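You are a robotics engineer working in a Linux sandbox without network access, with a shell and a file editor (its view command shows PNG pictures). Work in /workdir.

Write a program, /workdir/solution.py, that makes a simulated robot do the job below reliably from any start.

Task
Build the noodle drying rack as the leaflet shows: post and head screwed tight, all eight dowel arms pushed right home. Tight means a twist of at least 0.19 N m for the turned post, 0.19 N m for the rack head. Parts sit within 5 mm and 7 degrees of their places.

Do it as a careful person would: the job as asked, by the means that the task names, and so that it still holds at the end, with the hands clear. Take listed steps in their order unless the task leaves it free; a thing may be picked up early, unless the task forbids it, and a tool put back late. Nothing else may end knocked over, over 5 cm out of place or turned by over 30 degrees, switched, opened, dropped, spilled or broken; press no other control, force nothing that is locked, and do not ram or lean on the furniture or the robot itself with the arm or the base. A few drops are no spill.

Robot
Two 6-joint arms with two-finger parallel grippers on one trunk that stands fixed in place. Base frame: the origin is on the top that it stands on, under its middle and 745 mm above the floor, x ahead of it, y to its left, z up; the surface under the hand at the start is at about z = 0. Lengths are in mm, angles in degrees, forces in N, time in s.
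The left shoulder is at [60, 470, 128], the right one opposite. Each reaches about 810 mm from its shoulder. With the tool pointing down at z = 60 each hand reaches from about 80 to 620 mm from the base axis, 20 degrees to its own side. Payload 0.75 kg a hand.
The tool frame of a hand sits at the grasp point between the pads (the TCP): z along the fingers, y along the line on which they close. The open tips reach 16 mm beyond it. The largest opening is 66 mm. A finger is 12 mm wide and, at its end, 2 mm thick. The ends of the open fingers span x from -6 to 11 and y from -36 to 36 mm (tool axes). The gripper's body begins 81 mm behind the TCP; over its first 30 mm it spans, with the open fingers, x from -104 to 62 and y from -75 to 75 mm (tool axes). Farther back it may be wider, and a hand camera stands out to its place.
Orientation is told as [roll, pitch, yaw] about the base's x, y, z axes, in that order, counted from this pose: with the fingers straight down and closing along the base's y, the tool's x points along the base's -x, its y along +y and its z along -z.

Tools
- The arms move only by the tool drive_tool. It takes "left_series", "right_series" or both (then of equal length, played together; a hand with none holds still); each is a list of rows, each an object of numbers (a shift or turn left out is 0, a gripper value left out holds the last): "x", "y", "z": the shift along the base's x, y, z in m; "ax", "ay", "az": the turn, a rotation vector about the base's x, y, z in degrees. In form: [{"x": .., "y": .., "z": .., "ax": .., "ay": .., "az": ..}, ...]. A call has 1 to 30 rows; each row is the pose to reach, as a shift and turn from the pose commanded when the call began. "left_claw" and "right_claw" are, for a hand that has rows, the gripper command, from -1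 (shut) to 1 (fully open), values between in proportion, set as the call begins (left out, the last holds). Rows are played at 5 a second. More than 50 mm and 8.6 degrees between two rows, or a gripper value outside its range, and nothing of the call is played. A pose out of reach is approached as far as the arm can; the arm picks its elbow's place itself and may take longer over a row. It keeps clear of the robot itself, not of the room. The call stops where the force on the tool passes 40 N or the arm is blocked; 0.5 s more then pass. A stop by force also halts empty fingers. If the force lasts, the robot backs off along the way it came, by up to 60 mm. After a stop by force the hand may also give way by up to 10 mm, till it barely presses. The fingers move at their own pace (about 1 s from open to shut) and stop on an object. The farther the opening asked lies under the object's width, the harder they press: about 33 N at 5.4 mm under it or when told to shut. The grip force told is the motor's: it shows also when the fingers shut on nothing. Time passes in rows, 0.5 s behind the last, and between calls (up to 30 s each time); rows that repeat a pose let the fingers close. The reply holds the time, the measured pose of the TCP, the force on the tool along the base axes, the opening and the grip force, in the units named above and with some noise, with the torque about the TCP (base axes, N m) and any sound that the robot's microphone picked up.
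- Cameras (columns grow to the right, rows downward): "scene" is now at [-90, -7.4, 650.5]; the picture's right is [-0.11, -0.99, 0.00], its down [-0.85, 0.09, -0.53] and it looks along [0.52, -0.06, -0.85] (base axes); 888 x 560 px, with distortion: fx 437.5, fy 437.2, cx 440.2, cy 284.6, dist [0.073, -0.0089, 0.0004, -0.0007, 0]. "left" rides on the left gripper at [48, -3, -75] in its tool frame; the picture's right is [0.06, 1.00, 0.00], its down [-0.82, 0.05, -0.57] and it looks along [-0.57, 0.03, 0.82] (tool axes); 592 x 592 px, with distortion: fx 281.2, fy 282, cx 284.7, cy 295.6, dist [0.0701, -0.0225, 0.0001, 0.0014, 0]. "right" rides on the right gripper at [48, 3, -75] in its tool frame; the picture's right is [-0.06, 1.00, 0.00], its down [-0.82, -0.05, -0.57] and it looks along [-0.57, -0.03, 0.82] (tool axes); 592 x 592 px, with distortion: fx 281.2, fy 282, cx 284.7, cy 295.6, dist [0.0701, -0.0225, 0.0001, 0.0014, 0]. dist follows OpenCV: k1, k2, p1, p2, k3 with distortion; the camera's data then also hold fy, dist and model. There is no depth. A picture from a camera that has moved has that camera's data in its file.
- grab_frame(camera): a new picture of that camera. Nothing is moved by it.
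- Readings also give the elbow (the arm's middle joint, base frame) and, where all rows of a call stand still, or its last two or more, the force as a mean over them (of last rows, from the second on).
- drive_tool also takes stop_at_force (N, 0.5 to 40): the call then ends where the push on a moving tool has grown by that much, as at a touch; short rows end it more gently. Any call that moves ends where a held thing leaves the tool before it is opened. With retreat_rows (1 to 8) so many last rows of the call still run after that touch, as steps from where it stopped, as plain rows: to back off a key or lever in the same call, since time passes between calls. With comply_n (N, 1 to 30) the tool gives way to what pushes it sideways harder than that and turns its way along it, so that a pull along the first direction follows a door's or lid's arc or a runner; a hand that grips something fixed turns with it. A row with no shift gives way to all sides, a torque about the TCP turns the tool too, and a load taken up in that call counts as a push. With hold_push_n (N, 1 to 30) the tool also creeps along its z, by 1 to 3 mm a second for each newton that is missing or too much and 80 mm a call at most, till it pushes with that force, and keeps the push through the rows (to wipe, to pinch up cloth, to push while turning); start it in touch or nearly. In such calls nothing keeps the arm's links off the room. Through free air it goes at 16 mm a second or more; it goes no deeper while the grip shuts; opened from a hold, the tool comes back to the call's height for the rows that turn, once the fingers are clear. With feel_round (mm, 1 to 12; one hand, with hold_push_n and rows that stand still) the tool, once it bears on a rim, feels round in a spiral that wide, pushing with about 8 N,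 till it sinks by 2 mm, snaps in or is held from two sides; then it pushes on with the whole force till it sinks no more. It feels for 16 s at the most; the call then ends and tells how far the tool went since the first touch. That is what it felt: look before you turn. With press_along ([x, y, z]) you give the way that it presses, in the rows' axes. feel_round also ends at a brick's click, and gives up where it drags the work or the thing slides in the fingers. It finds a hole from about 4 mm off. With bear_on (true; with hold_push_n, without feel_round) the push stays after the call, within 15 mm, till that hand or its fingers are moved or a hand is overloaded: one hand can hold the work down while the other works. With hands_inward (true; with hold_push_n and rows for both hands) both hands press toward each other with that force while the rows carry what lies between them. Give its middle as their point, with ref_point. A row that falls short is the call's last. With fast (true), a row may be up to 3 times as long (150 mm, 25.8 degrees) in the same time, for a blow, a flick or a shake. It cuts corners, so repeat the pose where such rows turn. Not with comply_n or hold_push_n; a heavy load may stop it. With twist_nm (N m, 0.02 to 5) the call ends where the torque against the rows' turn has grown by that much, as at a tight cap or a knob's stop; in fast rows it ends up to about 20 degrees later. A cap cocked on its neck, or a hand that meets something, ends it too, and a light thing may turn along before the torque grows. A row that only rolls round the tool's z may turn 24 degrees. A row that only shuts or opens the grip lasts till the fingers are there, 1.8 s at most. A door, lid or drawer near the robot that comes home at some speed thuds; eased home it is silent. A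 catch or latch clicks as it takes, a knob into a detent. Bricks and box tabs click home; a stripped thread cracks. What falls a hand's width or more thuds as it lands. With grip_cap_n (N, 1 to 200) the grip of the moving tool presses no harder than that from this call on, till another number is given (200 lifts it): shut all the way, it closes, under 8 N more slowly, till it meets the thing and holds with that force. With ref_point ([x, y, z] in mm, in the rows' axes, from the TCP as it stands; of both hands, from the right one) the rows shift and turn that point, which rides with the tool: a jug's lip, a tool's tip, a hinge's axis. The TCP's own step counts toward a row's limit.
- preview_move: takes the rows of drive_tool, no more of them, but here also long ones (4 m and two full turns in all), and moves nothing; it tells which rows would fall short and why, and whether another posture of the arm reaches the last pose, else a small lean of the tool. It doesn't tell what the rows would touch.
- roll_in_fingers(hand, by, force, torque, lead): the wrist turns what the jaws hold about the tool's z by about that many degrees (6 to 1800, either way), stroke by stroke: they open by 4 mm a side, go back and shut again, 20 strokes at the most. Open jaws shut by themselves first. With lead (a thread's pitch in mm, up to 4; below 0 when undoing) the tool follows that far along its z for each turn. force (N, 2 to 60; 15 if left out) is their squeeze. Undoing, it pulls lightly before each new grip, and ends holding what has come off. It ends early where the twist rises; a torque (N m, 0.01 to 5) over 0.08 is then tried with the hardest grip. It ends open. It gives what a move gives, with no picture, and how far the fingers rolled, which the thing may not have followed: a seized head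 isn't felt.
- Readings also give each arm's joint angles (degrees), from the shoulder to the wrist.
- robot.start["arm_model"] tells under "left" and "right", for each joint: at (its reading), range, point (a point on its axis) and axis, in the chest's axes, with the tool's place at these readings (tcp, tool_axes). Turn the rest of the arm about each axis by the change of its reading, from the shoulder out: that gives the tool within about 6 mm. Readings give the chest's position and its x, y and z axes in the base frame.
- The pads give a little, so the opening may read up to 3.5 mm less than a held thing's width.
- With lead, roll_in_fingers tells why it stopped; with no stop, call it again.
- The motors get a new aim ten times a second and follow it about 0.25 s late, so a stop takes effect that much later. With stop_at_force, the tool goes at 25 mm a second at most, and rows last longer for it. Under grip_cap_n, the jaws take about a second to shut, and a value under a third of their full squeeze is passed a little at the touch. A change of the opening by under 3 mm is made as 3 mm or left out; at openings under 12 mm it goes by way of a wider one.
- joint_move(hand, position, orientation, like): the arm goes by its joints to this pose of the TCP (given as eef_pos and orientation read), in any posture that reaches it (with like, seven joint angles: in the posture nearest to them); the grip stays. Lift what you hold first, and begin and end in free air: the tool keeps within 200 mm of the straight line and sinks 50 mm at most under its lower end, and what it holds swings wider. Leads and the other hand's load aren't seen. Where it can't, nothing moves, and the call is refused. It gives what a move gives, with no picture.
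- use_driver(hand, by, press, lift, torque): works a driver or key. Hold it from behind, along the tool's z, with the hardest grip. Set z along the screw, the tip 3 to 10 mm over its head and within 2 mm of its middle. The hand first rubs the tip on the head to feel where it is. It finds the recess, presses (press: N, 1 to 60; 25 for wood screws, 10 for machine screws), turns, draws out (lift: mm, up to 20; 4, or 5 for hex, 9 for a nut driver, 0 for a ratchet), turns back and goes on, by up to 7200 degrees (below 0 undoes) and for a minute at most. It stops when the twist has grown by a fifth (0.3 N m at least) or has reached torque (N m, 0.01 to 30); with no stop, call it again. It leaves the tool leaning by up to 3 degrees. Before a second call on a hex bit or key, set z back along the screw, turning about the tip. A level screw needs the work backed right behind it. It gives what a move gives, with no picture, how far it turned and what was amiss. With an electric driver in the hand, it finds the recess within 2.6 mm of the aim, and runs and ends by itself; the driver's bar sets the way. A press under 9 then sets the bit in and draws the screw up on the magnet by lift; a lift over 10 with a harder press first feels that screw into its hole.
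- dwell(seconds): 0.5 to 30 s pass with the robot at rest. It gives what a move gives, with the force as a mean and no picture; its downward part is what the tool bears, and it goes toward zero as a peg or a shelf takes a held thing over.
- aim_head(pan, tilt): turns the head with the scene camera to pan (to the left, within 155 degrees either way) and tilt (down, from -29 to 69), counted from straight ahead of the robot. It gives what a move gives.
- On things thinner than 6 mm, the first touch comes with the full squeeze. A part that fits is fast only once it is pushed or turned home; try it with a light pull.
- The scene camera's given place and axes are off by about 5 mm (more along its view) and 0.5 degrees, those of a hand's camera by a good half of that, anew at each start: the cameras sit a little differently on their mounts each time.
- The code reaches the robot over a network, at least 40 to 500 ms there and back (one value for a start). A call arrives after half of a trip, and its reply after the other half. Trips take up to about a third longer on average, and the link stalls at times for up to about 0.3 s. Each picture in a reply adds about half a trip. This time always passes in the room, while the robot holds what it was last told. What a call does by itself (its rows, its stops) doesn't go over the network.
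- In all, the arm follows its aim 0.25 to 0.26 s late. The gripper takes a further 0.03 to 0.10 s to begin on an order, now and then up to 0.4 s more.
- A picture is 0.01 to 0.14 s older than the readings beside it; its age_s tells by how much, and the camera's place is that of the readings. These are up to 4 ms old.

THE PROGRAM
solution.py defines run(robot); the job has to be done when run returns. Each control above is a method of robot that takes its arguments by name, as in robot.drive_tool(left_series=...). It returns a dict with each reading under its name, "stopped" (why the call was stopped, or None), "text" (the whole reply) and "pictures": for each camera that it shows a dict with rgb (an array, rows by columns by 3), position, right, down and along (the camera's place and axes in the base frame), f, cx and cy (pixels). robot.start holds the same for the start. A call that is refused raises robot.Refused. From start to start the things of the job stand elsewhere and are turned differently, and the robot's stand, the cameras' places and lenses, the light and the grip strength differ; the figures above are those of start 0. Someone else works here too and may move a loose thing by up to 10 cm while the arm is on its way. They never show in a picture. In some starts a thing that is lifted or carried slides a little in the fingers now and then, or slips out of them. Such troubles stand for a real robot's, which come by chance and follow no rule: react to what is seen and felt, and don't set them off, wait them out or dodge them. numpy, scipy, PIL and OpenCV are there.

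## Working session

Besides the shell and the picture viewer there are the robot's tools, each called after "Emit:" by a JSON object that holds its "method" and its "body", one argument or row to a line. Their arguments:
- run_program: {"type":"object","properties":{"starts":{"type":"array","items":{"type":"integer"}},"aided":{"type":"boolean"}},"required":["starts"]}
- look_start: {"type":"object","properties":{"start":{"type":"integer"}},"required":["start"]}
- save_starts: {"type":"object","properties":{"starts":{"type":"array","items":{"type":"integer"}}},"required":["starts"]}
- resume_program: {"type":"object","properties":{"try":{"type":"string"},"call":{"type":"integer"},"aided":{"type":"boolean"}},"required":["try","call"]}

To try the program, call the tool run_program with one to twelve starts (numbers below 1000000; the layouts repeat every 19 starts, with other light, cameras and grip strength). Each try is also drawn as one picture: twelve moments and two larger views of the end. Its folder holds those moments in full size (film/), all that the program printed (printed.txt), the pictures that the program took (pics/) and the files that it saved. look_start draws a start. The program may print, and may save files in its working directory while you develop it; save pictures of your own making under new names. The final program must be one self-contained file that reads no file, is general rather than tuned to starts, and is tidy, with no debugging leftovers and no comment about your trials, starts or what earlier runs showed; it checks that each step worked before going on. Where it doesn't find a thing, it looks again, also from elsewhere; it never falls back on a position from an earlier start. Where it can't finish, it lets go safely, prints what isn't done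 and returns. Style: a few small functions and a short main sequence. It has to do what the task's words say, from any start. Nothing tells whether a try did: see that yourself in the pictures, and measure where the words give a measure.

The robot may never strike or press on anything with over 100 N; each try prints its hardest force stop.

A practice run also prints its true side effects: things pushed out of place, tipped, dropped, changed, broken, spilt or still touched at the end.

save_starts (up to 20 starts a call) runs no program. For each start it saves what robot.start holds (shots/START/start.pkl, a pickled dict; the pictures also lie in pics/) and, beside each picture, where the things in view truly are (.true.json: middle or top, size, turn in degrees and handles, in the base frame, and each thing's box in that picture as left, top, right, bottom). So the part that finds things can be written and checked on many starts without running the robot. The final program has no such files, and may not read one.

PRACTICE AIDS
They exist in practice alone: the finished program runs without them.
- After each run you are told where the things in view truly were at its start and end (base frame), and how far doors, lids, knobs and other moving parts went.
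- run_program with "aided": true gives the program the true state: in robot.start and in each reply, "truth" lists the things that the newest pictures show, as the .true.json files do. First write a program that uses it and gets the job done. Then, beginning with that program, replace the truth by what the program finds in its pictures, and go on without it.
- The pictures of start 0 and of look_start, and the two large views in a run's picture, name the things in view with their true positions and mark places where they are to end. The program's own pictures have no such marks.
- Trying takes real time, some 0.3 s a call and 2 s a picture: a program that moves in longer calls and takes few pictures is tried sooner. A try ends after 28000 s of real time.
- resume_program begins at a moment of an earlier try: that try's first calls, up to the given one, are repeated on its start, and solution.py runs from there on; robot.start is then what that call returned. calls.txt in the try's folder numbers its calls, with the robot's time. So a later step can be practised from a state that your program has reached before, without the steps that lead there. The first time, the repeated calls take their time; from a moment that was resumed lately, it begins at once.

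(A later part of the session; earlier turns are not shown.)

Emit:
{"method": "run_program", "body": {
  "starts": [2,3,4,5,7,8,10,11],
  "aided": true
}}

```text
start 2: the program ran to its end; ended at 1593 s after 877 calls; force stops 0; side effects: none; picture: runs/037_start2/film.png
truly, at the start (base frame, mm): noodle rack foot middle [268.0, 41.0, 20.0], turned 90.0 degrees; dowel arm middle [186.0, 337.0, 20.0], turned -9.0 degrees; dowel arm middle [179.0, 295.0, 20.0], turned -9.0 degrees; dowel arm middle [172.0, 252.0, 20.0], turned -9.0 degrees; dowel arm middle [165.0, 208.0, 20.0], turned -9.0 degrees; dowel arm middle [236.0, -227.0, 20.0], turned 20.0 degrees; dowel arm middle [251.0, -268.0, 20.0], turned 20.0 degrees; dowel arm middle [266.0, -308.0, 20.0], turned 20.0 degrees; dowel arm middle [281.0, -348.0, 20.0], turned 20.0 degrees; turned post middle [368.0, 283.0, 23.0], turned 92.0 degrees; rack head middle [421.0, -374.0, 28.0], turned 85.0 degrees; dowel rest middle [259.0, -289.0, 10.0], turned -70.0 degrees; dowel rest middle [176.0, 272.0, 10.0], turned -99.0 degrees; rack leaflet middle [586.0, -410.0, 133.0], turned -90.0 degrees
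truly, at the end (base frame, mm): noodle rack foot middle [268.0, 36.0, 20.0], turned -137.0 degrees; dowel arm middle [271.0, 134.0, 214.0], turned 88.0 degrees; dowel arm middle [200.0, 108.0, 214.0], turned 133.0 degrees; dowel arm middle [169.0, 39.0, 214.0], turned -1.0 degrees; dowel arm middle [196.0, -32.0, 214.0], turned 43.0 degrees; dowel arm middle [338.0, 105.0, 214.0], turned -135.0 degrees; dowel arm middle [366.0, 34.0, 214.0], turned 179.0 degrees; dowel arm middle [336.0, -35.0, 214.0], turned 134.0 degrees; dowel arm middle [266.0, -62.0, 214.0], turned 89.0 degrees; turned post middle [268.0, 36.0, 121.0], turned -141.0 degrees; rack head middle [268.0, 36.0, 229.0], turned -92.0 degrees; rack leaflet middle [586.0, -410.0, 133.0], turned -90.0 degrees; dowel rest middle [258.0, -288.0, 10.0], turned -70.0 degrees; fine semolina bag middle [615.0, 520.0, 85.0], turned -80.0 degrees; dowel rest middle [176.0, 273.0, 10.0], turned -99.0 degrees
6]      T dowel arm [269, 195, 212] yaw 88 tilt 14 [204, 221] r 159.0 az 90
[811]   guided 0.93 2.99
[814]   pressed 1.24 -10.36
[816]     guesses [139. 124. 122.  90. 119. 140. 140.  28.  20.  29.  39.]
[816]   sight left [ 0.3 -1.1 -0.7] [ 0.1  0.6 -0.2] [ 0.4 -0.3 -0.2  0.1  0.  -0. ] 0.77 0.64 rack 0.45 0.79 [266.9  32.6 201.2] origin [268.2  66.5 215.9]
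[816]   plugged 1.38 -11.1
[817]      T dowel arm [270, 140, 217] yaw 89 tilt 15 [210, 225] r 104.0 az 89
[818]     merit right [ 278.6 -351.    19.9] 10.5
[818]   grasp right dowel 10.5 [ 252.1 -358.6   26.8] z [ 4.  -1.1 -9.1] x [-8.5 -4.  -3.3]
[821]   hover right dowel 0.97 0.96 [ 279.  -350.9   20. ] [0.3 0.2 0.1] pitch -0.29
[821]   grasp right dowel 10.5 [ 252.4 -358.5   27. ] z [ 4.  -1.1 -9.1] x [-8.6 -4.  -3.3]
[822]      T dowel arm [271, 135, 218] yaw 89 tilt 15 [210, 225] r 99.0 az 88
[825]   hover right dowel 0.98 [ 277.3 -350.8   20.3] [-1.7  0.1  0.3] pitch -0.76
[827]   hover right dowel 0.9 [ 277.  -350.6   19.6] [-0.2  0.2 -0.7] pitch -0.54
[830]   closed in [-0.1  0.2  0.3]
[838]     guesses [134. 121. 112. 107. 109. 135. 135.  50.  23.  39.  45.]
[838]   sight right [-1.9  1.2  0.3] [ 0.  -0.9  0.2] [ 0.   0.  -0.2 -0.1 -0.1  0.2] 0.65 0.67 rack 0.63 0.76 [266.6  32.6 201.4] origin [264.4 -56.7 219.9]
[839]      T dowel arm [264, -122, 217] yaw 89 tilt 10 [210, 224] r 158.1 az -91
[845]   guided 0.87 2.59
[848]   pressed 0.72 -9.79
[850]     guesses [118. 107. 107.  91.  99. 119. 119.  99.  26.  32.  39.]
[850]   sight right [-0.1 -0.3  0.7] [-0.5 -0.2 -0. ] [ 0.5 -0.2 -0.3 -0.1 -0.1  0.1] 0.68 0.51 rack 0.69 0.77 [266.6  32.7 201.5] origin [265.8  -3.2 217. ]
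[850]   plugged 0.64 -9.04
[851]      T dowel arm [265, -67, 218] yaw 89 tilt 11 [211, 225] r 103.0 az -92
[853]     push 0 [  2.2 -22.8] [  1.1 -21. ]
[854]     push 4 [  2.7 -22.7] [  2.8 -20.9]
[855]     push 8 [  2.9 -22.7] [  2.9 -21. ]
[856]     push 0 [  2.4 -22.7] [  2.  -21.3]
== step 4 call 860 t 1553.4 cpu 102
[867]   rack [266.7  32.6  -0.1] 0.82 0.39 0.76 [266.7  32.6  25.9] [266.5  32.7 201.4]
[867]     yaw 43.22 43 [267.   32.7 201.4] [(0, 0.95), (1, 0.99), (2, 1.0), (3, 0.72), (4, 0.94), (5, 0.97), (6, 0.97), (7, 0.94)]
[867]   loose []
[868]      T dowel arm [271, 134, 214] yaw 88 tilt 15 [203, 225] r 98.0 az 88
[868]      T dowel arm [266, -62, 214] yaw 89 tilt 15 [203, 225] r 98.0 az -91
[877]   inspected [(43, 0.8), (88, -0.0), (133, 0.2), (178, 0.7), (-137, 0.6), (-92, 0.1), (-47, 0.6), (-2, 0.6)]
BUILT

start 3: the program ran to its end; ended at 1942 s after 1040 calls; force stops 0; side effects: none; picture: runs/037_start3/film.png
truly, at the start (base frame, mm): noodle rack foot middle [194.0, 15.0, 20.0], turned 15.0 degrees; dowel arm middle [145.0, 308.0, 20.0], turned -14.0 degrees; dowel arm middle [134.0, 266.0, 20.0], turned -14.0 degrees; dowel arm middle [124.0, 225.0, 20.0], turned -14.0 degrees; dowel arm middle [113.0, 181.0, 20.0], turned -14.0 degrees; dowel arm middle [82.0, -186.0, 20.0], turned 16.0 degrees; dowel arm middle [94.0, -227.0, 20.0], turned 16.0 degrees; dowel arm middle [106.0, -269.0, 20.0], turned 16.0 degrees; dowel arm middle [119.0, -310.0, 20.0], turned 16.0 degrees; turned post middle [364.0, 432.0, 23.0], turned 45.0 degrees; rack head middle [283.0, -248.0, 28.0], turned 159.0 degrees; dowel rest middle [100.0, -249.0, 10.0], turned -74.0 degrees; rack leaflet middle [490.0, -400.0, 133.0], turned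 -88.0 degrees; dowel rest middle [129.0, 245.0, 10.0], turned -104.0 degrees
truly, at the end (base frame, mm): noodle rack foot middle [238.0, 61.0, 20.0], turned -83.0 degrees; dowel arm middle [145.0, 308.0, 20.0], turned -14.0 degrees; dowel arm middle [134.0, 266.0, 20.0], turned -14.0 degrees; dowel arm middle [124.0, 225.0, 20.0], turned -14.0 degrees; dowel arm middle [113.0, 181.0, 20.0], turned -14.0 degrees; dowel arm middle [82.0, -186.0, 20.0], turned 16.0 degrees; dowel arm middle [94.0, -227.0, 20.0], turned 16.0 degrees; dowel arm middle [106.0, -269.0, 20.0], turned 16.0 degrees; dowel arm middle [119.0, -310.0, 20.0], turned 16.0 degrees; turned post middle [238.0, 61.0, 121.0], turned -129.0 degrees; rack head middle [238.0, 61.0, 229.0], turned 93.0 degrees; fine semolina bag middle [515.0, 520.0, 85.0], turned -80.0 degrees; rack leaflet middle [490.0, -400.0, 133.0], turned -88.0 degrees
0.0
[993]     merit left [120.4 230.9  20. ] 0.0
[993]     merit left [131.8 272.3  20. ] 11.0
[993]   grasp left dowel 11.0 [158.6 265.6  27.1] z [-3.3  0.8 -9.4] x [ 9.1 -2.3 -3.4]
[996]   hover left dowel 0.79 0.92 [124.2 259.9  47.3] [ -7.7 -12.3  27.3] pitch 1.62
[996]   grasp left dowel -1.0 [151.2 253.3  53.6] z [-3.6  0.9 -9.3] x [ 9.  -2.2 -3.7]
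[1000]   hover left dowel 0.93 [124.2 261.1  35.2] [ -0.    1.2 -12.1] pitch -4.07
[1002]   hover left dowel 0.68 [123.4 264.3  32.8] [-0.7  3.2 -2.4] pitch -5.18
[1005]   closed in [-0.2  0.7  0.8]
Trouble: the left hand has not got the dowel
== step 4 call 1011 t 1872.2 cpu 162
[1012]   rack [233.9  67.9  -0.1] 0.84 0.63 0.84 [234.1  68.   25.9] [234.5  68.3 201.4]
[1012]     yaw 4.28 3 [234.4  68.3 201.5] []
[1012]   loose [('d', 91, -221, 1.0), ('d', 120, 231, 1.0), ('d', 110, 187, 1.0), ('d', 141, 314, 0.99), ('d', 132, 272, 0.99), ('d', 79, -180, 0.97), ('d', 104, -263, 0.96), ('d', 116, -304, 0.95)]
[1012]     merit left [110.  187.3  20. ] 0.0
[1012]     merit left [120.4 230.9  20. ] 0.0
[1012]     merit left [131.8 272.3  20. ] 8.0
[1012]   grasp left dowel 8.0 [158.6 265.6  27.1] z [-3.3  0.8 -9.4] x [ 9.1 -2.3 -3.4]
[1015]   hover left dowel 0.82 0.92 [124.4 259.9  47.1] [ -7.4 -12.4  27.2] pitch 1.55
[1015]   grasp left dowel -6.77 [ 96.5 262.5  54.9] z [ 4.2  3.8 -8.2] x [-8.8  3.9 -2.7]
[1015]   route left 25 [18.85, 42.12]
[1020]   hover left dowel 0.32 [117.8 249.3  46.7] [ -6.6 -10.6  -0.4] pitch 1.39
Trouble: the dowel is not where it was
[1023]   route left 25 [23.83, 18.35, 50.96]
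== step 4 call 1026 t 1907.8 cpu 164
[1027]   rack [233.8  67.9  -0.1] 0.88 0.63 0.87 [234.1  68.   25.9] [234.5  68.2 201.4]
[1027]     yaw 4.2 3 [234.4  68.2 201.5] []
[1027]   loose [('d', 120, 231, 1.0), ('d', 110, 187, 1.0), ('d', 141, 314, 0.99), ('d', 132, 272, 0.99), ('d', 79, -180, 0.97), ('d', 104, -263, 0.96), ('d', 91, -221, 0.95), ('d', 116, -304, 0.95)]
[1027]     merit left [110.1 187.3  20. ] 0.0
[1027]     merit left [120.4 230.9  20. ] 0.0
[1027]     merit left [131.8 272.3  20. ] 8.0
[1027]   grasp left dowel 8.0 [158.6 265.6  27.1] z [-3.3  0.8 -9.4] x [ 9.1 -2.3 -3.4]
[1030]   hover left dowel 0.82 0.91 [124.8 259.9  47. ] [ -7.  -12.4  27. ] pitch 1.6
[1030]   grasp left dowel -13.5 [ 95.  265.7  53.2] z [ 7.1  0.1 -7. ] x [-6.6  3.5 -6.6]
[1035]   hover left dowel 0.25 [123.7 264.1  46.8] [-1.2  4.3 -0.2] pitch 1.48
Trouble: the dowel is not where it was
Not done pushing in the dowels

start 4: the program ran to its end; ended at 1383 s after 993 calls; force stops 0; side effects: none; picture: runs/037_start4/film.png
truly, at the start (base frame, mm): noodle rack foot middle [245.0, -58.0, 20.0], turned 105.0 degrees; dowel arm middle [196.0, 287.0, 20.0], turned 18.0 degrees; dowel arm middle [209.0, 247.0, 20.0], turned 18.0 degrees; dowel arm middle [222.0, 206.0, 20.0], turned 18.0 degrees; dowel arm middle [237.0, 163.0, 20.0], turned 18.0 degrees; dowel arm middle [290.0, -254.0, 20.0], turned -35.0 degrees; dowel arm middle [265.0, -289.0, 20.0], turned -35.0 degrees; dowel arm middle [240.0, -324.0, 20.0], turned -35.0 degrees; dowel arm middle [215.0, -360.0, 20.0], turned -35.0 degrees; turned post middle [548.0, 282.0, 23.0], turned 63.0 degrees; rack head middle [422.0, -324.0, 28.0], turned 175.0 degrees; dowel rest middle [252.0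, -308.0, 10.0], turned -125.0 degrees; dowel rest middle [216.0, 225.0, 10.0], turned -72.0 degrees; rack leaflet middle [596.0, -436.0, 133.0], turned -89.0 degrees
truly, at the end (base frame, mm): noodle rack foot middle [248.0, -61.0, 20.0], turned -175.0 degrees; dowel arm middle [248.0, 37.0, 214.0], turned -90.0 degrees; dowel arm middle [178.0, 8.0, 214.0], turned -44.0 degrees; dowel arm middle [149.0, -63.0, 214.0], turned 1.0 degrees; dowel arm middle [180.0, -133.0, 214.0], turned 47.0 degrees; dowel arm middle [315.0, 11.0, 214.0], turned 47.0 degrees; dowel arm middle [346.0, -60.0, 214.0], turned -179.0 degrees; dowel arm middle [319.0, -130.0, 214.0], turned 136.0 degrees; dowel arm middle [249.0, -160.0, 214.0], turned 91.0 degrees; turned post middle [248.0, -61.0, 121.0], turned -113.0 degrees; rack head middle [248.0, -61.0, 229.0], turned 0.0 degrees; dowel rest middle [256.0, -306.0, 10.0], turned -125.0 degrees; rack leaflet middle [596.0, -436.0, 133.0], turned -89.0 degrees; fine semolina bag middle [615.0, 470.0, 85.0], turned -80.0 degrees
.  22.  35.  38.]
[936]   sight right [-2.1 -0.1 12.5] [ 0.2 -0.5 -0.2] [ 0.3  0.9 -0.3  0.1 -0.1  0. ] 0.7 0.54 rack 0.5 0.77 [250.4 -56.2 201.4] origin [ 250.1 -103.   219.9]
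[936]   plugged 2.56 1.83
[937]      T dowel arm [178, 8, 214] yaw -45 tilt 15 [203, 226] r 98.3 az 135
[937]      T dowel arm [149, -62, 214] yaw 1 tilt 15 [203, 226] r 99.0 az -179
[937]      T dowel arm [180, -132, 214] yaw 47 tilt 15 [203, 226] r 98.3 az -134
[937]      T dowel arm [346, -60, 214] yaw -179 tilt 15 [203, 226] r 98.0 az 1
[937]      T dowel arm [251, -211, 222] yaw 90 tilt 135 [211, 232] r 150.0 az -89
[937]      T turned post [248, -61, 121] yaw -113 tilt 0 [26, 215] 
[940]     guesses [111. 131.  97. 121.  95. 104. 111. 131.  31.  36.  51.]
[940]   sight right [  4.1   0.1 -12.9] [-0.1  1.9 -0. ] [ 0.   0.6 -0.  -0.  -0.1  0. ] 0.64 0.66 rack 0.6 0.77 [250.4 -56.  201.5] origin [ 249.4 -134.4  211.7]
[941]      T dowel arm [250, -218, 220] yaw 90 tilt 135 [211, 228] r 157.0 az -89
[946]   guided 0.94 1.97
[949]   pressed 1.22 -9.83
[951]     guesses [116. 106. 111.  95. 114. 116. 116.  98.  24.  52.  40.]
[951]   sight right [ 2.2  0.9 -0.6] [0.2 1.1 0.2] [-0.1  0.2 -0.2  0.  -0.  -0. ] 0.73 0.43 rack 0.67 0.78 [250.4 -56.1 201.6] origin [250.6 -90.6 215.9]
[951]   plugged 1.68 -10.51
[952]      T dowel arm [248, -166, 218] yaw 91 tilt 135 [210, 227] r 105.0 az -90
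[957]   hover left dowel 0.58 [249.8  40.8 212.8] [ 0.6 -0.6 -0.8] pitch -3.54
[958]      T dowel arm [248, -160, 218] yaw 91 tilt 134 [209, 227] r 99.0 az -90
[959]   hover left dowel 0.64 [250.   41.5 213.5] [0.2 0.7 0.7] pitch -3.45
[966]   settle left 5 [ 0.5 -0.5  1.9]
[967]   closed in [ 0.3 -0.   0.1]
[969]     push 0 [  3.7 -20.4] [  0.5 -21.6]
[970]     push 4 [  4.2 -22.2] [  1.1 -21.6]
[971]     push 8 [  4.4 -22.2] [  1.2 -21.5]
[972]     push 0 [  4.1 -22.4] [  1.  -21.5]
== step 4 call 976 t 1350.4 cpu 118
[983]   rack [250.9 -56.8  -0. ] 0.7 0.28 0.73 [250.8 -56.7  26. ] [250.3 -56.2 201.5]
[983]     yaw 1.1 1 [250.6 -56.2 201.4] [(0, 0.53), (1, 0.69), (2, 0.65), (3, 0.98), (4, 0.75), (5, 0.86), (6, 0.87), (7, 0.88)]
[983]   loose []
[984]      T dowel arm [315, 11, 214] yaw 47 tilt 15 [203, 226] r 98.4 az 47
[984]      T dowel arm [319, -130, 214] yaw 136 tilt 15 [203, 226] r 99.0 az -44
[984]      T dowel arm [249, -160, 214] yaw 91 tilt 135 [202, 227] r 99.0 az -89
[993]   inspected [(1, 1.3), (46, 1.0), (91, 1.0), (136, 0.7), (-179, 1.2), (-134, 1.5), (-89, 0.5), (-44, 1.3)]
BUILT

start 5: the program ran to its end; ended at 1443 s after 963 calls; force stops 0; side effects: none; picture: runs/037_start5/film.png
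truly, at the start (base frame, mm): noodle rack foot middle [251.0, -2.0, 20.0], turned 165.0 degrees; dowel arm middle [153.0, 306.0, 20.0], turned -34.0 degrees; dowel arm middle [129.0, 271.0, 20.0], turned -34.0 degrees; dowel arm middle [105.0, 235.0, 20.0], turned -34.0 degrees; dowel arm middle [80.0, 198.0, 20.0], turned -34.0 degrees; dowel arm middle [103.0, -214.0, 20.0], turned 0.0 degrees; dowel arm middle [103.0, -257.0, 20.0], turned 0.0 degrees; dowel arm middle [103.0, -300.0, 20.0], turned 0.0 degrees; dowel arm middle [103.0, -343.0, 20.0], turned 0.0 degrees; turned post middle [416.0, 235.0, 23.0], turned 24.0 degrees; rack head middle [270.0, -363.0, 28.0], turned 72.0 degrees; fine semolina bag middle [515.0, 520.0, 85.0], turned -80.0 degrees; rack leaflet middle [491.0, -391.0, 133.0], turned -90.0 degrees; dowel rest middle [116.0, 252.0, 10.0], turned -124.0 degrees; dowel rest middle [103.0, -279.0, 10.0], turned -90.0 degrees
truly, at the end (base frame, mm): noodle rack foot middle [238.0, -31.0, 20.0], turned -82.0 degrees; dowel arm middle [239.0, 67.0, 214.0], turned 89.0 degrees; dowel arm middle [169.0, 39.0, 214.0], turned 135.0 degrees; dowel arm middle [139.0, -30.0, 214.0], turned 179.0 degrees; dowel arm middle [168.0, -101.0, 214.0], turned 45.0 degrees; dowel arm middle [308.0, 38.0, 214.0], turned -135.0 degrees; dowel arm middle [336.0, -32.0, 214.0], turned 179.0 degrees; dowel arm middle [307.0, -102.0, 214.0], turned -46.0 degrees; dowel arm middle [236.0, -130.0, 214.0], turned -91.0 degrees; turned post middle [238.0, -31.0, 121.0], turned -164.0 degrees; rack head middle [238.0, -31.0, 229.0], turned 179.0 degrees; fine semolina bag middle [515.0, 520.0, 85.0], turned -80.0 degrees; rack leaflet middle [491.0, -391.0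, 133.0], turned -90.0 degrees
ilt 21 [210, 226] r 158.0 az 90
[889]      T dowel rest [118, 254, 10] yaw -124 tilt 0 [0, 20] 
[894]   guided 1.08 4.05
[897]   pressed 1.54 -9.79
[899]     guesses [102.  85.  87.  78.  96. 103. 102.  78.  24.  36.  39.]
[899]   sight left [-2.1 -0.2  0.2] [ 0.  -1.2 -0.3] [ 0.3 -0.2 -0.7  0.  -0.1 -0.1] 0.71 0.27 rack 0.38 0.73 [239.6 -29.4 201.5] origin [239.9   6.  218.2]
[899]   plugged 0.67 -9.55
[900]      T dowel arm [238, 72, 217] yaw 90 tilt 19 [208, 225] r 103.0 az 90
[901]     merit right [ 105.8 -338.2   20. ] 9.5
[901]   grasp right dowel 9.5 [ 133.4 -336.4   26.8] z [-3.4 -2.4 -9.1] x [ 9.4 -0.9 -3.3]
[904]   hover right dowel 0.95 0.75 [ 108.  -335.7   24.6] [2.2 2.5 4.6] pitch 1.3
[904]   grasp right dowel 9.5 [ 135.4 -333.6   32. ] z [-3.2 -2.5 -9.2] x [ 9.5 -0.8 -3.1]
[905]      T dowel arm [238, 67, 217] yaw 90 tilt 19 [208, 226] r 98.0 az 90
[909]   hover right dowel 0.91 [ 106.5 -336.4   22.2] [-1.5 -0.7 -2.3] pitch 0.92
[911]   hover right dowel 0.89 [ 105.4 -337.1   20.3] [-1.1 -0.7 -1.9] pitch 0.2
[916]   closed in [ 0.2 -0.9 -2.2]
[924]     guesses [125. 114. 125. 105. 108. 125. 126. 111.  85.  28.  35.]
[924]   sight right [ 1.2  1.5 -2.6] [ 0.2 -0.2  0.2] [-0.4 -0.  -0.3 -0.1  0.   0.1] 0.68 0.58 rack 0.66 0.76 [239.8 -29.3 201.4] origin [ 239.  -115.6  215.6]
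[925]      T dowel arm [235, -190, 215] yaw -91 tilt 6 [208, 221] r 159.0 az -91
[925]      T dowel rest [103, -274, 10] yaw -90 tilt 0 [0, 20] 
[931]   guided 0.58 2.56
[934]   pressed 2.17 -9.91
[936]     guesses [125. 108. 117.  92. 112. 123. 112. 109.  29.  32.  44.]
[936]   sight right [-2.1  0.1  0.1] [-0.3 -1.1  0.2] [ 0.3 -0.1  0.5 -0.2 -0.2  0.1] 0.74 0.48 rack 0.69 0.74 [239.4 -29.4 201.8] origin [239.4 -64.6 217.2]
[936]   plugged 0.7 -9.74
[937]      T dowel arm [236, -135, 217] yaw -91 tilt 8 [210, 224] r 104.0 az -91
[939]     push 0 [  1.5 -21.4] [  0.5 -21.4]
[940]     push 4 [  1.9 -21.5] [  1.5 -21.6]
[941]     push 8 [  2.9 -21.9] [  2.  -21.5]
[942]     push 0 [  1.8 -22. ] [  0.9 -21.3]
== step 4 call 946 t 1407.8 cpu 122
[953]   rack [239.2 -29.6  -0. ] 0.73 0.53 0.73 [239.4 -29.6  26. ] [239.7 -29.5 201.5]
[953]     yaw 44.49 44 [239.9 -29.5 201.5] [(0, 0.81), (1, 0.59), (2, 1.0), (3, 0.62), (4, 0.54), (5, 0.94), (6, 0.92), (7, 0.65)]
[953]   loose []
[954]      T dowel arm [236, -130, 214] yaw -91 tilt 16 [203, 225] r 99.0 az -91
[963]   inspected [(44, 1.4), (89, 0.6), (134, 0.9), (179, 1.2), (-136, 1.3), (-91, 0.8), (-46, 1.0), (-1, 0.7)]
BUILT

start 7: the program ran to its end; ended at 3547 s after 1736 calls; force stops 1, the hardest at 61 N; side effects: none; picture: runs/037_start7/film.png
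truly, at the start (base frame, mm): noodle rack foot middle [227.0, 10.0, 20.0], turned 68.0 degrees; dowel arm middle [224.0, 349.0, 20.0], turned -22.0 degrees; dowel arm middle [208.0, 310.0, 20.0], turned -22.0 degrees; dowel arm middle [192.0, 270.0, 20.0], turned -22.0 degrees; dowel arm middle [174.0, 228.0, 20.0], turned -22.0 degrees; dowel arm middle [166.0, -178.0, 20.0], turned -9.0 degrees; dowel arm middle [159.0, -220.0, 20.0], turned -9.0 degrees; dowel arm middle [152.0, -263.0, 20.0], turned -9.0 degrees; dowel arm middle [146.0, -305.0, 20.0], turned -9.0 degrees; turned post middle [516.0, 237.0, 23.0], turned -16.0 degrees; rack head middle [400.0, -331.0, 28.0], turned -168.0 degrees; dowel rest middle [156.0, -242.0, 10.0], turned -99.0 degrees; dowel rest middle [199.0, 289.0, 10.0], turned -112.0 degrees; rack leaflet middle [597.0, -395.0, 133.0], turned -89.0 degrees
truly, at the end (base frame, mm): noodle rack foot middle [223.0, 22.0, 20.0], turned -105.0 degrees; dowel arm middle [293.0, 90.0, 214.0], turned 44.0 degrees; dowel arm middle [321.0, 21.0, 214.0], turned -180.0 degrees; dowel arm middle [294.0, -47.0, 214.0], turned 136.0 degrees; dowel arm middle [222.0, -77.0, 214.0], turned 89.0 degrees; dowel arm middle [221.0, 121.0, 214.0], turned -88.0 degrees; dowel arm middle [153.0, 90.0, 214.0], turned -44.0 degrees; dowel arm middle [125.0, 19.0, 214.0], turned 3.0 degrees; dowel arm middle [154.0, -49.0, 214.0], turned 46.0 degrees; turned post middle [223.0, 22.0, 121.0], turned -109.0 degrees; rack head middle [223.0, 22.0, 229.0], turned 45.0 degrees; dowel rest middle [198.0, 299.0, 10.0], turned -108.0 degrees; fine semolina bag middle [615.0, 520.0, 85.0], turned -80.0 degrees; rack leaflet middle [597.0, -395.0, 133.0],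 turned -89.0 degrees
, (2, 0.89), (3, 1.0), (4, 0.72), (5, 0.67)]
[1450]   loose []
[1460]   inspected [(0, 0.7), (45, 0.6), (90, 0.8), (135, 0.6), (180, 0.8), (-135, 1.0)]
Trouble: a dowel is nowhere to be seen
== step 4 call 1490 t 2946.0 cpu 211
[1491]   rack [225.1  22.9  -0.1] 0.67 0.47 0.73 [225.   22.8  25.9] [224.6  23.2 201.4]
[1491]     yaw 0.81 0 [224.9  23.1 201.3] [(0, 0.17), (1, 0.71), (2, 0.88), (3, 1.0), (4, 0.68), (5, 0.68)]
[1491]   loose []
[1501]   inspected [(0, 0.4), (45, 0.5), (90, 0.9), (135, 0.5), (180, 0.9), (-135, 1.0)]
Trouble: a dowel is nowhere to be seen
== step 4 call 1531 t 3045.5 cpu 219
[1532]   rack [225.2  23.   -0.1] 0.66 0.47 0.72 [225.   22.8  25.9] [224.7  23.2 201.4]
[1532]     yaw 0.81 0 [224.9  23.  201.3] [(0, 0.19), (1, 0.73), (2, 0.86), (3, 1.0), (4, 0.67), (5, 0.68)]
[1532]   loose []
[1542]   inspected [(0, 0.5), (45, 0.4), (90, 0.8), (135, 0.4), (180, 0.9), (-135, 0.9)]
Trouble: a dowel is nowhere to be seen
== step 4 call 1572 t 3145.2 cpu 227
[1573]   rack [225.   23.   -0.1] 0.66 0.47 0.73 [225.   22.8  25.9] [224.6  23.2 201.4]
[1573]     yaw 0.82 0 [224.9  23.1 201.3] [(0, 0.19), (1, 0.66), (2, 0.86), (3, 1.0), (4, 0.68), (5, 0.67)]
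[1573]   loose []
[1583]   inspected [(0, 0.5), (45, 0.5), (90, 0.7), (135, 0.5), (180, 0.8), (-135, 0.8)]
Trouble: a dowel is nowhere to be seen
== step 4 call 1613 t 3245.0 cpu 235
[1614]   rack [225.1  23.   -0.1] 0.67 0.48 0.72 [225.   22.8  25.9] [224.6  23.2 201.4]
[1614]     yaw 0.83 0 [224.9  23.1 201.3] [(0, 0.17), (1, 0.71), (2, 0.88), (3, 1.0), (4, 0.68), (5, 0.67)]
[1614]   loose []
[1624]   inspected [(0, 0.5), (45, 0.6), (90, 0.5), (135, 0.6), (180, 0.8), (-135, 0.9)]
Trouble: a dowel is nowhere to be seen
== step 4 call 1654 t 3345.6 cpu 244
[1655]   rack [225.   22.9  -0.1] 0.67 0.48 0.73 [224.9  22.8  25.9] [224.6  23.2 201.4]
[1655]     yaw 0.8 0 [224.9  23.  201.3] [(0, 0.15), (1, 0.7), (2, 0.89), (3, 1.0), (4, 0.68), (5, 0.68)]
[1655]   loose []
[1665]   inspected [(0, 0.5), (45, 0.6), (90, 0.6), (135, 0.5), (180, 0.7), (-135, 0.9)]
Trouble: a dowel is nowhere to be seen
== step 4 call 1695 t 3445.8 cpu 252
[1696]   rack [225.1  22.9  -0.1] 0.66 0.46 0.73 [225.   22.8  25.9] [224.6  23.2 201.4]
[1696]     yaw 0.81 0 [224.9  23.1 201.3] [(0, 0.17), (1, 0.73), (2, 0.89), (3, 1.0), (4, 0.7), (5, 0.67)]
[1696]   loose []
[1706]   inspected [(0, 0.6), (45, 0.5), (90, 0.8), (135, 0.5), (180, 0.8), (-135, 1.0)]
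Trouble: a dowel is nowhere to be seen
Not done pushing in the dowels

start 8: the program ran to its end; ended at 820 s after 532 calls; force stops 0; side effects: none; picture: runs/037_start8/film.png
truly, at the start (base frame, mm): noodle rack foot middle [264.0, 54.0, 20.0], turned 150.0 degrees; dowel arm middle [268.0, 397.0, 20.0], turned -11.0 degrees; dowel arm middle [260.0, 355.0, 20.0], turned -11.0 degrees; dowel arm middle [251.0, 313.0, 20.0], turned -11.0 degrees; dowel arm middle [243.0, 269.0, 20.0], turned -11.0 degrees; dowel arm middle [192.0, -161.0, 20.0], turned 8.0 degrees; dowel arm middle [198.0, -204.0, 20.0], turned 8.0 degrees; dowel arm middle [204.0, -247.0, 20.0], turned 8.0 degrees; dowel arm middle [209.0, -289.0, 20.0], turned 8.0 degrees; turned post middle [472.0, 385.0, 23.0], turned 119.0 degrees; rack head middle [454.0, -244.0, 28.0], turned 172.0 degrees; dowel rest middle [201.0, -226.0, 10.0], turned -82.0 degrees; dowel rest middle [255.0, 333.0, 10.0], turned -101.0 degrees; rack leaflet middle [639.0, -366.0, 133.0], turned -88.0 degrees
truly, at the end (base frame, mm): noodle rack foot middle [259.0, 59.0, 20.0], turned 153.0 degrees; dowel arm middle [268.0, 397.0, 20.0], turned -11.0 degrees; dowel arm middle [260.0, 355.0, 20.0], turned -11.0 degrees; dowel arm middle [251.0, 313.0, 20.0], turned -11.0 degrees; dowel arm middle [243.0, 269.0, 20.0], turned -11.0 degrees; dowel arm middle [192.0, -161.0, 20.0], turned 8.0 degrees; dowel arm middle [198.0, -204.0, 20.0], turned 8.0 degrees; dowel arm middle [204.0, -247.0, 20.0], turned 8.0 degrees; dowel arm middle [209.0, -289.0, 20.0], turned 8.0 degrees; turned post middle [259.0, 59.0, 121.0], turned 87.0 degrees; rack head middle [484.0, -219.0, 28.0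], turned 172.0 degrees; dowel rest middle [255.0, 333.0, 10.0], turned -101.0 degrees
d 0.88 0.9 [ 476.8 -222.7   27.2] [-0.  -0.3 -0.5] pitch 89.18
[444]   grasp right head 12 [ 476.5 -222.8   52. ] z [ 2.8  3.3 -9. ] x [-5.8 -6.9 -4.3]
[448]   hover right head 0.94 [ 476.8 -223.4   28.2] [-0.1 -0.7  1. ] pitch 89.4
[450]   hover right head 0.9 [ 476.5 -223.4   28.5] [-0.3  0.1  0.3] pitch 89.6
[453]   closed in [-2.8 -0.4 -0.7]
[458]   yaw 280 95.78 [ 64.2  32.4  31.2  15.3  90.6 -35.2]
Trouble: the head has turned too far in the right hand
== step 3 call 470 t 730.8 cpu 64
[471]   rack [259.6  60.8  -0. ] 0.89 0.78 0.0 [259.5  60.7  26. ] [259.6  60.7 203.5]
[471]   loose [('h', 479, -222, 0.89), ('d', 243, 271, 1.0), ('d', 253, 315, 0.98), ('d', 267, 400, 0.98), ('d', 259, 358, 0.96), ('d', 193, -160, 0.91), ('d', 200, -202, 0.88), ('d', 210, -288, 0.8), ('d', 204, -245, 0.8)]
[471]   grasp right head 12 [ 478.8 -221.5   52.5] z [ 2.7  3.2 -9.1] x [-5.8 -6.9 -4.2]
[472]      T rack head [478, -223, 28] yaw 172 tilt 0 [0, 55] 
[474]   hover right head 0.95 0.93 [ 479.1 -221.8   27.6] [ 0.3 -0.2 -0. ] pitch 89.46
[474]   grasp right head 12 [ 479.2 -222.    52.5] z [ 2.7  3.3 -9.1] x [-5.8 -6.9 -4.2]
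[479]   hover right head 0.94 [ 478.5 -222.4   28.8] [-0.6 -0.6  1.1] pitch 89.6
[481]   hover right head 0.91 [ 478.7 -222.    28.4] [ 0.3  0.4 -0.3] pitch 89.86
[484]   closed in [-1.5 -1.3 -1. ]
[489]   yaw 280 95.86 [ 64.2  31.8  32.   15.5  90.2 -35.6]
Trouble: the head has turned too far in the right hand
== step 3 call 500 t 774.4 cpu 66
[501]   rack [259.2  60.7  -0. ] 0.89 0.82 0.0 [259.1  60.6  26. ] [259.2  60.7 203.5]
[501]   loose [('h', 481, -219, 0.92), ('d', 242, 271, 1.0), ('d', 252, 315, 1.0), ('d', 268, 400, 1.0), ('d', 259, 358, 0.96), ('d', 199, -202, 0.88), ('d', 192, -160, 0.83), ('d', 204, -245, 0.8), ('d', 209, -288, 0.75)]
[501]   grasp right head 12 [ 481.2 -219.2   52.5] z [ 2.7  3.2 -9.1] x [-5.8 -6.9 -4.2]
[502]      T rack head [481, -222, 28] yaw 172 tilt 0 [0, 55] 
[504]   hover right head 0.95 0.91 [ 481.9 -219.4   26.8] [ 0.6 -0.2 -0.8] pitch 89.61
[504]   grasp right head 12 [ 481.7 -219.4   51.7] z [ 2.8  3.2 -9. ] x [-5.8 -6.9 -4.3]
[508]   hover right head 0.93 [ 481.7 -220.4   28.4] [-0.1 -1.1  1.5] pitch 89.56
[510]   hover right head 0.88 [ 481.6 -220.5   28.2] [-0.1 -0.  -0.2] pitch 89.82
[515]   settle right 4 [0.  0.6 0.3]
[516]   closed in [1.2 0.1 0.3]
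[521]   yaw 280 95.33 [ 64.4  32.1  31.3  15.1  90.5 -35.1]
Trouble: the head has turned too far in the right hand
Not done screwing on the head

start 10: the program ran to its end; ended at 353 s after 178 calls; force stops 6, the hardest at 50 N; side effects: none; picture: runs/037_start10/film.png
truly, at the start (base frame, mm): noodle rack foot middle [176.0, 18.0, 20.0], turned -106.0 degrees; dowel arm middle [176.0, 314.0, 20.0], turned -34.0 degrees; dowel arm middle [151.0, 278.0, 20.0], turned -34.0 degrees; dowel arm middle [127.0, 243.0, 20.0], turned -34.0 degrees; dowel arm middle [102.0, 206.0, 20.0], turned -34.0 degrees; dowel arm middle [146.0, -163.0, 20.0], turned 0.0 degrees; dowel arm middle [146.0, -206.0, 20.0], turned 0.0 degrees; dowel arm middle [146.0, -249.0, 20.0], turned 0.0 degrees; dowel arm middle [146.0, -292.0, 20.0], turned 0.0 degrees; turned post middle [412.0, 241.0, 23.0], turned -171.0 degrees; rack head middle [284.0, -320.0, 28.0], turned 179.0 degrees; rack leaflet middle [481.0, -423.0, 133.0], turned -91.0 degrees; dowel rest middle [146.0, -228.0, 10.0], turned -90.0 degrees; dowel rest middle [139.0, 260.0, 10.0], turned -124.0 degrees
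truly, at the end (base frame, mm): noodle rack foot middle [176.0, 17.0, 20.0], turned -106.0 degrees; dowel arm middle [176.0, 314.0, 20.0], turned -34.0 degrees; dowel arm middle [151.0, 278.0, 20.0], turned -34.0 degrees; dowel arm middle [127.0, 243.0, 20.0], turned -34.0 degrees; dowel arm middle [102.0, 206.0, 20.0], turned -34.0 degrees; dowel arm middle [146.0, -163.0, 20.0], turned 0.0 degrees; dowel arm middle [146.0, -206.0, 20.0], turned 0.0 degrees; dowel arm middle [146.0, -249.0, 20.0], turned 0.0 degrees; dowel arm middle [146.0, -292.0, 20.0], turned 0.0 degrees; turned post middle [412.0, 241.0, 23.0], turned -171.0 degrees; rack head middle [284.0, -320.0, 28.0], turned 179.0 degrees; fine semolina bag middle [515.0, 520.0, 85.0], turned -80.0 degrees; rack leaflet middle [481.0, -423.0, 133.0], turned -91.0 degrees; dowel rest middle [139.0, 260.0, 10.0], turned -124.0 degrees
0.85)]
[117]   spot [250.  32.   0.] [40.] 26.94
[121]   hover left foot 0.85 [160.2  31.4  10.2] [-3.7 20.7  0.3] pitch 89.88
[123]   hover left foot 0.8 [158.7  29.4  10.1] [-1.5 -2.  -0.1] pitch 89.32
[131]   settle left 5 [-0.1 -2.1  5.1]
[132]   ! stopped in row 3 (left hand): the force on the tool passed its limit at 49 N (the readings are from after the stop); the commanded pose is now the mea
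Trouble: a move was stopped: stopped in row 3 (left hand): the force on the tool passed its limit at 49 N (the readings are from after the stop); the commanded pose is now the measured one
== step 1 call 137 t 282.4 cpu 39
[138]   rack [163.9  10.8  -0.1] 0.8 0.0 0.0 [163.9  10.8  27.9] [163.9  10.7 203.4]
[138]   loose [('p', 398, 236, 0.94), ('h', 279, -325, 0.98), ('d', 112, 234, 1.0), ('d', 88, 197, 1.0), ('d', 160, 305, 0.99), ('d', 136, 269, 0.99), ('d', 139, -170, 0.94), ('d', 141, -213, 0.93), ('d', 142, -299, 0.86), ('d', 140, -256, 0.86)]
[138]   spot [250.  32.   0.] [40.] 26.86
[143]   hover left foot 0.84 [160.   31.1  10.1] [-3.9 20.4  0.2] pitch 89.85
[145]   hover left foot 0.76 [158.6  29.4  10.1] [-1.3 -1.7 -0.1] pitch 89.31
[152]   ! stopped in row 1 (left hand): the force on the tool passed its limit at 45 N (the readings are from after the stop); the commanded pose is now the mea
Trouble: a move was stopped: stopped in row 1 (left hand): the force on the tool passed its limit at 45 N (the readings are from after the stop); the commanded pose is now the measured one
== step 1 call 157 t 317.2 cpu 41
[158]   rack [164.   10.7  -0.1] 0.82 0.0 0.0 [164.   10.7  27.9] [164.   10.6 203.4]
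[158]   loose [('p', 398, 236, 0.94), ('h', 279, -325, 0.97), ('d', 88, 197, 1.0), ('d', 112, 234, 1.0), ('d', 159, 305, 0.99), ('d', 136, 269, 0.99), ('d', 140, -170, 0.94), ('d', 141, -213, 0.93), ('d', 140, -256, 0.86), ('d', 142, -299, 0.85)]
[158]   spot [250.  32.   0.] [40.] 26.93
[162]   hover left foot 0.85 [160.2  31.5  10.5] [-3.7 20.8  0.6] pitch 89.86
[164]   hover left foot 0.78 [158.6  29.5  10. ] [-1.6 -2.  -0.5] pitch 89.38
[172]   settle left 5 [ 0.1 -1.7  5.3]
[173]   ! stopped in row 3 (left hand): the force on the tool passed its limit at 50 N (the readings are from after the stop); the commanded pose is now the mea
Trouble: a move was stopped: stopped in row 3 (left hand): the force on the tool passed its limit at 50 N (the readings are from after the stop); the commanded pose is now the measured one
Not done moving the foot within reach

start 11: the program ran to its end; ended at 1287 s after 818 calls; force stops 0; side effects: none; picture: runs/037_start11/film.png
truly, at the start (base frame, mm): noodle rack foot middle [238.0, -7.0, 20.0], turned -163.0 degrees; dowel arm middle [246.0, 326.0, 20.0], turned -28.0 degrees; dowel arm middle [225.0, 288.0, 20.0], turned -28.0 degrees; dowel arm middle [205.0, 250.0, 20.0], turned -28.0 degrees; dowel arm middle [183.0, 210.0, 20.0], turned -28.0 degrees; dowel arm middle [222.0, -216.0, 20.0], turned -19.0 degrees; dowel arm middle [208.0, -257.0, 20.0], turned -19.0 degrees; dowel arm middle [194.0, -297.0, 20.0], turned -19.0 degrees; dowel arm middle [180.0, -338.0, 20.0], turned -19.0 degrees; turned post middle [498.0, 409.0, 23.0], turned 17.0 degrees; rack head middle [365.0, -265.0, 28.0], turned 168.0 degrees; dowel rest middle [201.0, -278.0, 10.0], turned -109.0 degrees; rack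 leaflet middle [587.0, -414.0, 133.0], turned -89.0 degrees; dowel rest middle [215.0, 268.0, 10.0], turned -118.0 degrees
truly, at the end (base frame, mm): noodle rack foot middle [231.0, -23.0, 20.0], turned -36.0 degrees; dowel arm middle [231.0, 75.0, 214.0], turned 90.0 degrees; dowel arm middle [162.0, 47.0, 214.0], turned -46.0 degrees; dowel arm middle [133.0, -22.0, 214.0], turned 0.0 degrees; dowel arm middle [162.0, -93.0, 214.0], turned 45.0 degrees; dowel arm middle [301.0, 47.0, 214.0], turned -135.0 degrees; dowel arm middle [330.0, -23.0, 214.0], turned -180.0 degrees; dowel arm middle [301.0, -93.0, 214.0], turned 135.0 degrees; dowel arm middle [231.0, -121.0, 214.0], turned -90.0 degrees; turned post middle [231.0, -23.0, 121.0], turned 169.0 degrees; rack head middle [231.0, -23.0, 229.0], turned -45.0 degrees; rack leaflet middle [587.0, -414.0, 133.0], turned -89.0 degrees; fine semolina bag middle [615.0, 520.0, 85.0], turned -80.0 degrees; dowel rest middle [201.0, -278.0, 10.0], turned -109.0 degrees; dowel rest middle [216.0, 272.0, 10.0], turned -119.0 degrees
, 214] yaw -135 tilt 15 [203, 225] r 99.0 az 45
[716]      T dowel arm [330, -22, 214] yaw -180 tilt 15 [203, 225] r 99.0 az 1
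[716]      T dowel arm [233, -121, 214] yaw -89 tilt 15 [203, 225] r 98.0 az -89
[716]      T turned post [231, -23, 121] yaw 170 tilt 0 [26, 215] 
[725]   inspected [(0, 1.4), (45, 1.6), (90, 2.7), (135, 1.0), (180, 0.9), (-135, 1.1), (-90, 0.6), (-45, 1.3)]
[729]   hover left dowel 0.61 [233.8  74.3 213.8] [ 1.3 -0.3  0.8] pitch -2.34
[731]   hover left dowel 0.65 [233.5  74.  213.8] [-0.3 -0.3  0. ] pitch -2.46
[734]   closed in [0.4 1.  1. ]
[739]   hover right dowel 0.49 [ 232.6 -124.3  213.9] [-4.   0.5  1.4] pitch -2.76
[741]   hover right dowel 0.6 [ 232.9 -124.6  214.1] [ 0.4 -0.3  0.2] pitch -2.75
[744]   closed in [1.  0.4 0.4]
[746]     push 0 [  4.2 -20.7] [  5.2 -21. ]
[747]     push 4 [  5.7 -20.6] [  7.5 -21.8]
[748]     push 8 [  6.4 -20.9] [  7.7 -21.7]
[749]     push 0 [  3.8 -21. ] [  1.8 -21.3]
== step 4 call 753 t 1182.6 cpu 90
[760]   rack [232.5 -26.5   0. ] 0.82 0.51 0.75 [232.5 -26.4  26. ] [232.5 -26.2 201.5]
[760]     yaw 44.68 44 [232.6 -26.2 201.5] [(0, 0.88), (1, 0.58), (2, 0.99), (3, 0.53), (4, 0.7), (5, 0.87), (6, 0.85), (7, 0.57)]
[760]   loose []
[761]      T dowel arm [301, -93, 214] yaw 135 tilt 15 [203, 225] r 99.0 az -45
[761]      T dowel arm [230, -122, 214] yaw -91 tilt 15 [203, 225] r 99.0 az -91
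[770]   inspected [(44, 1.4), (89, 1.8), (134, 1.0), (179, 1.2), (-136, 1.0), (-91, 2.0), (-46, 1.2), (-1, 1.3)]
[774]   hover left dowel 0.61 [234.4  73.7 213.4] [1.  0.2 0.3] pitch -2.64
[776]   hover left dowel 0.64 [234.3  73.5 213.5] [-0.  -0.2  0.1] pitch -2.71
[781]   settle left 4 [-0.1 -0.1 -1.3]
[782]   closed in [-1.7  0.6 -3.1]
[787]   hover right dowel 0.45 [ 229.7 -125.5  213.9] [-3.7  0.6  1.3] pitch -2.61
[789]   hover right dowel 0.61 [ 230.  -126.1  214.2] [ 0.3 -0.7  0.3] pitch -2.53
[792]   closed in [ 0.6 -0.7  0.6]
[794]     push 0 [  3.8 -21.5] [  4.7 -21.1]
[795]     push 4 [  3.3 -21.6] [  5.7 -21.2]
[796]     push 8 [  3.2 -21.5] [  6.4 -21.3]
[797]     push 0 [  2.  -21.7] [  5.  -21.3]
== step 4 call 801 t 1252.1 cpu 93
[808]   rack [232.7 -26.5  -0. ] 0.82 0.49 0.74 [232.6 -26.4  26. ] [232.5 -26.1 201.5]
[808]     yaw 44.73 44 [232.6 -26.2 201.5] [(0, 0.93), (1, 0.61), (2, 1.0), (3, 0.53), (4, 0.74), (5, 0.82), (6, 0.86), (7, 0.55)]
[808]   loose []
[818]   inspected [(44, 1.6), (89, 2.4), (134, 1.0), (179, 0.9), (-136, 1.1), (-91, 1.1), (-46, 1.4), (-1, 1.4)]
BUILT
```

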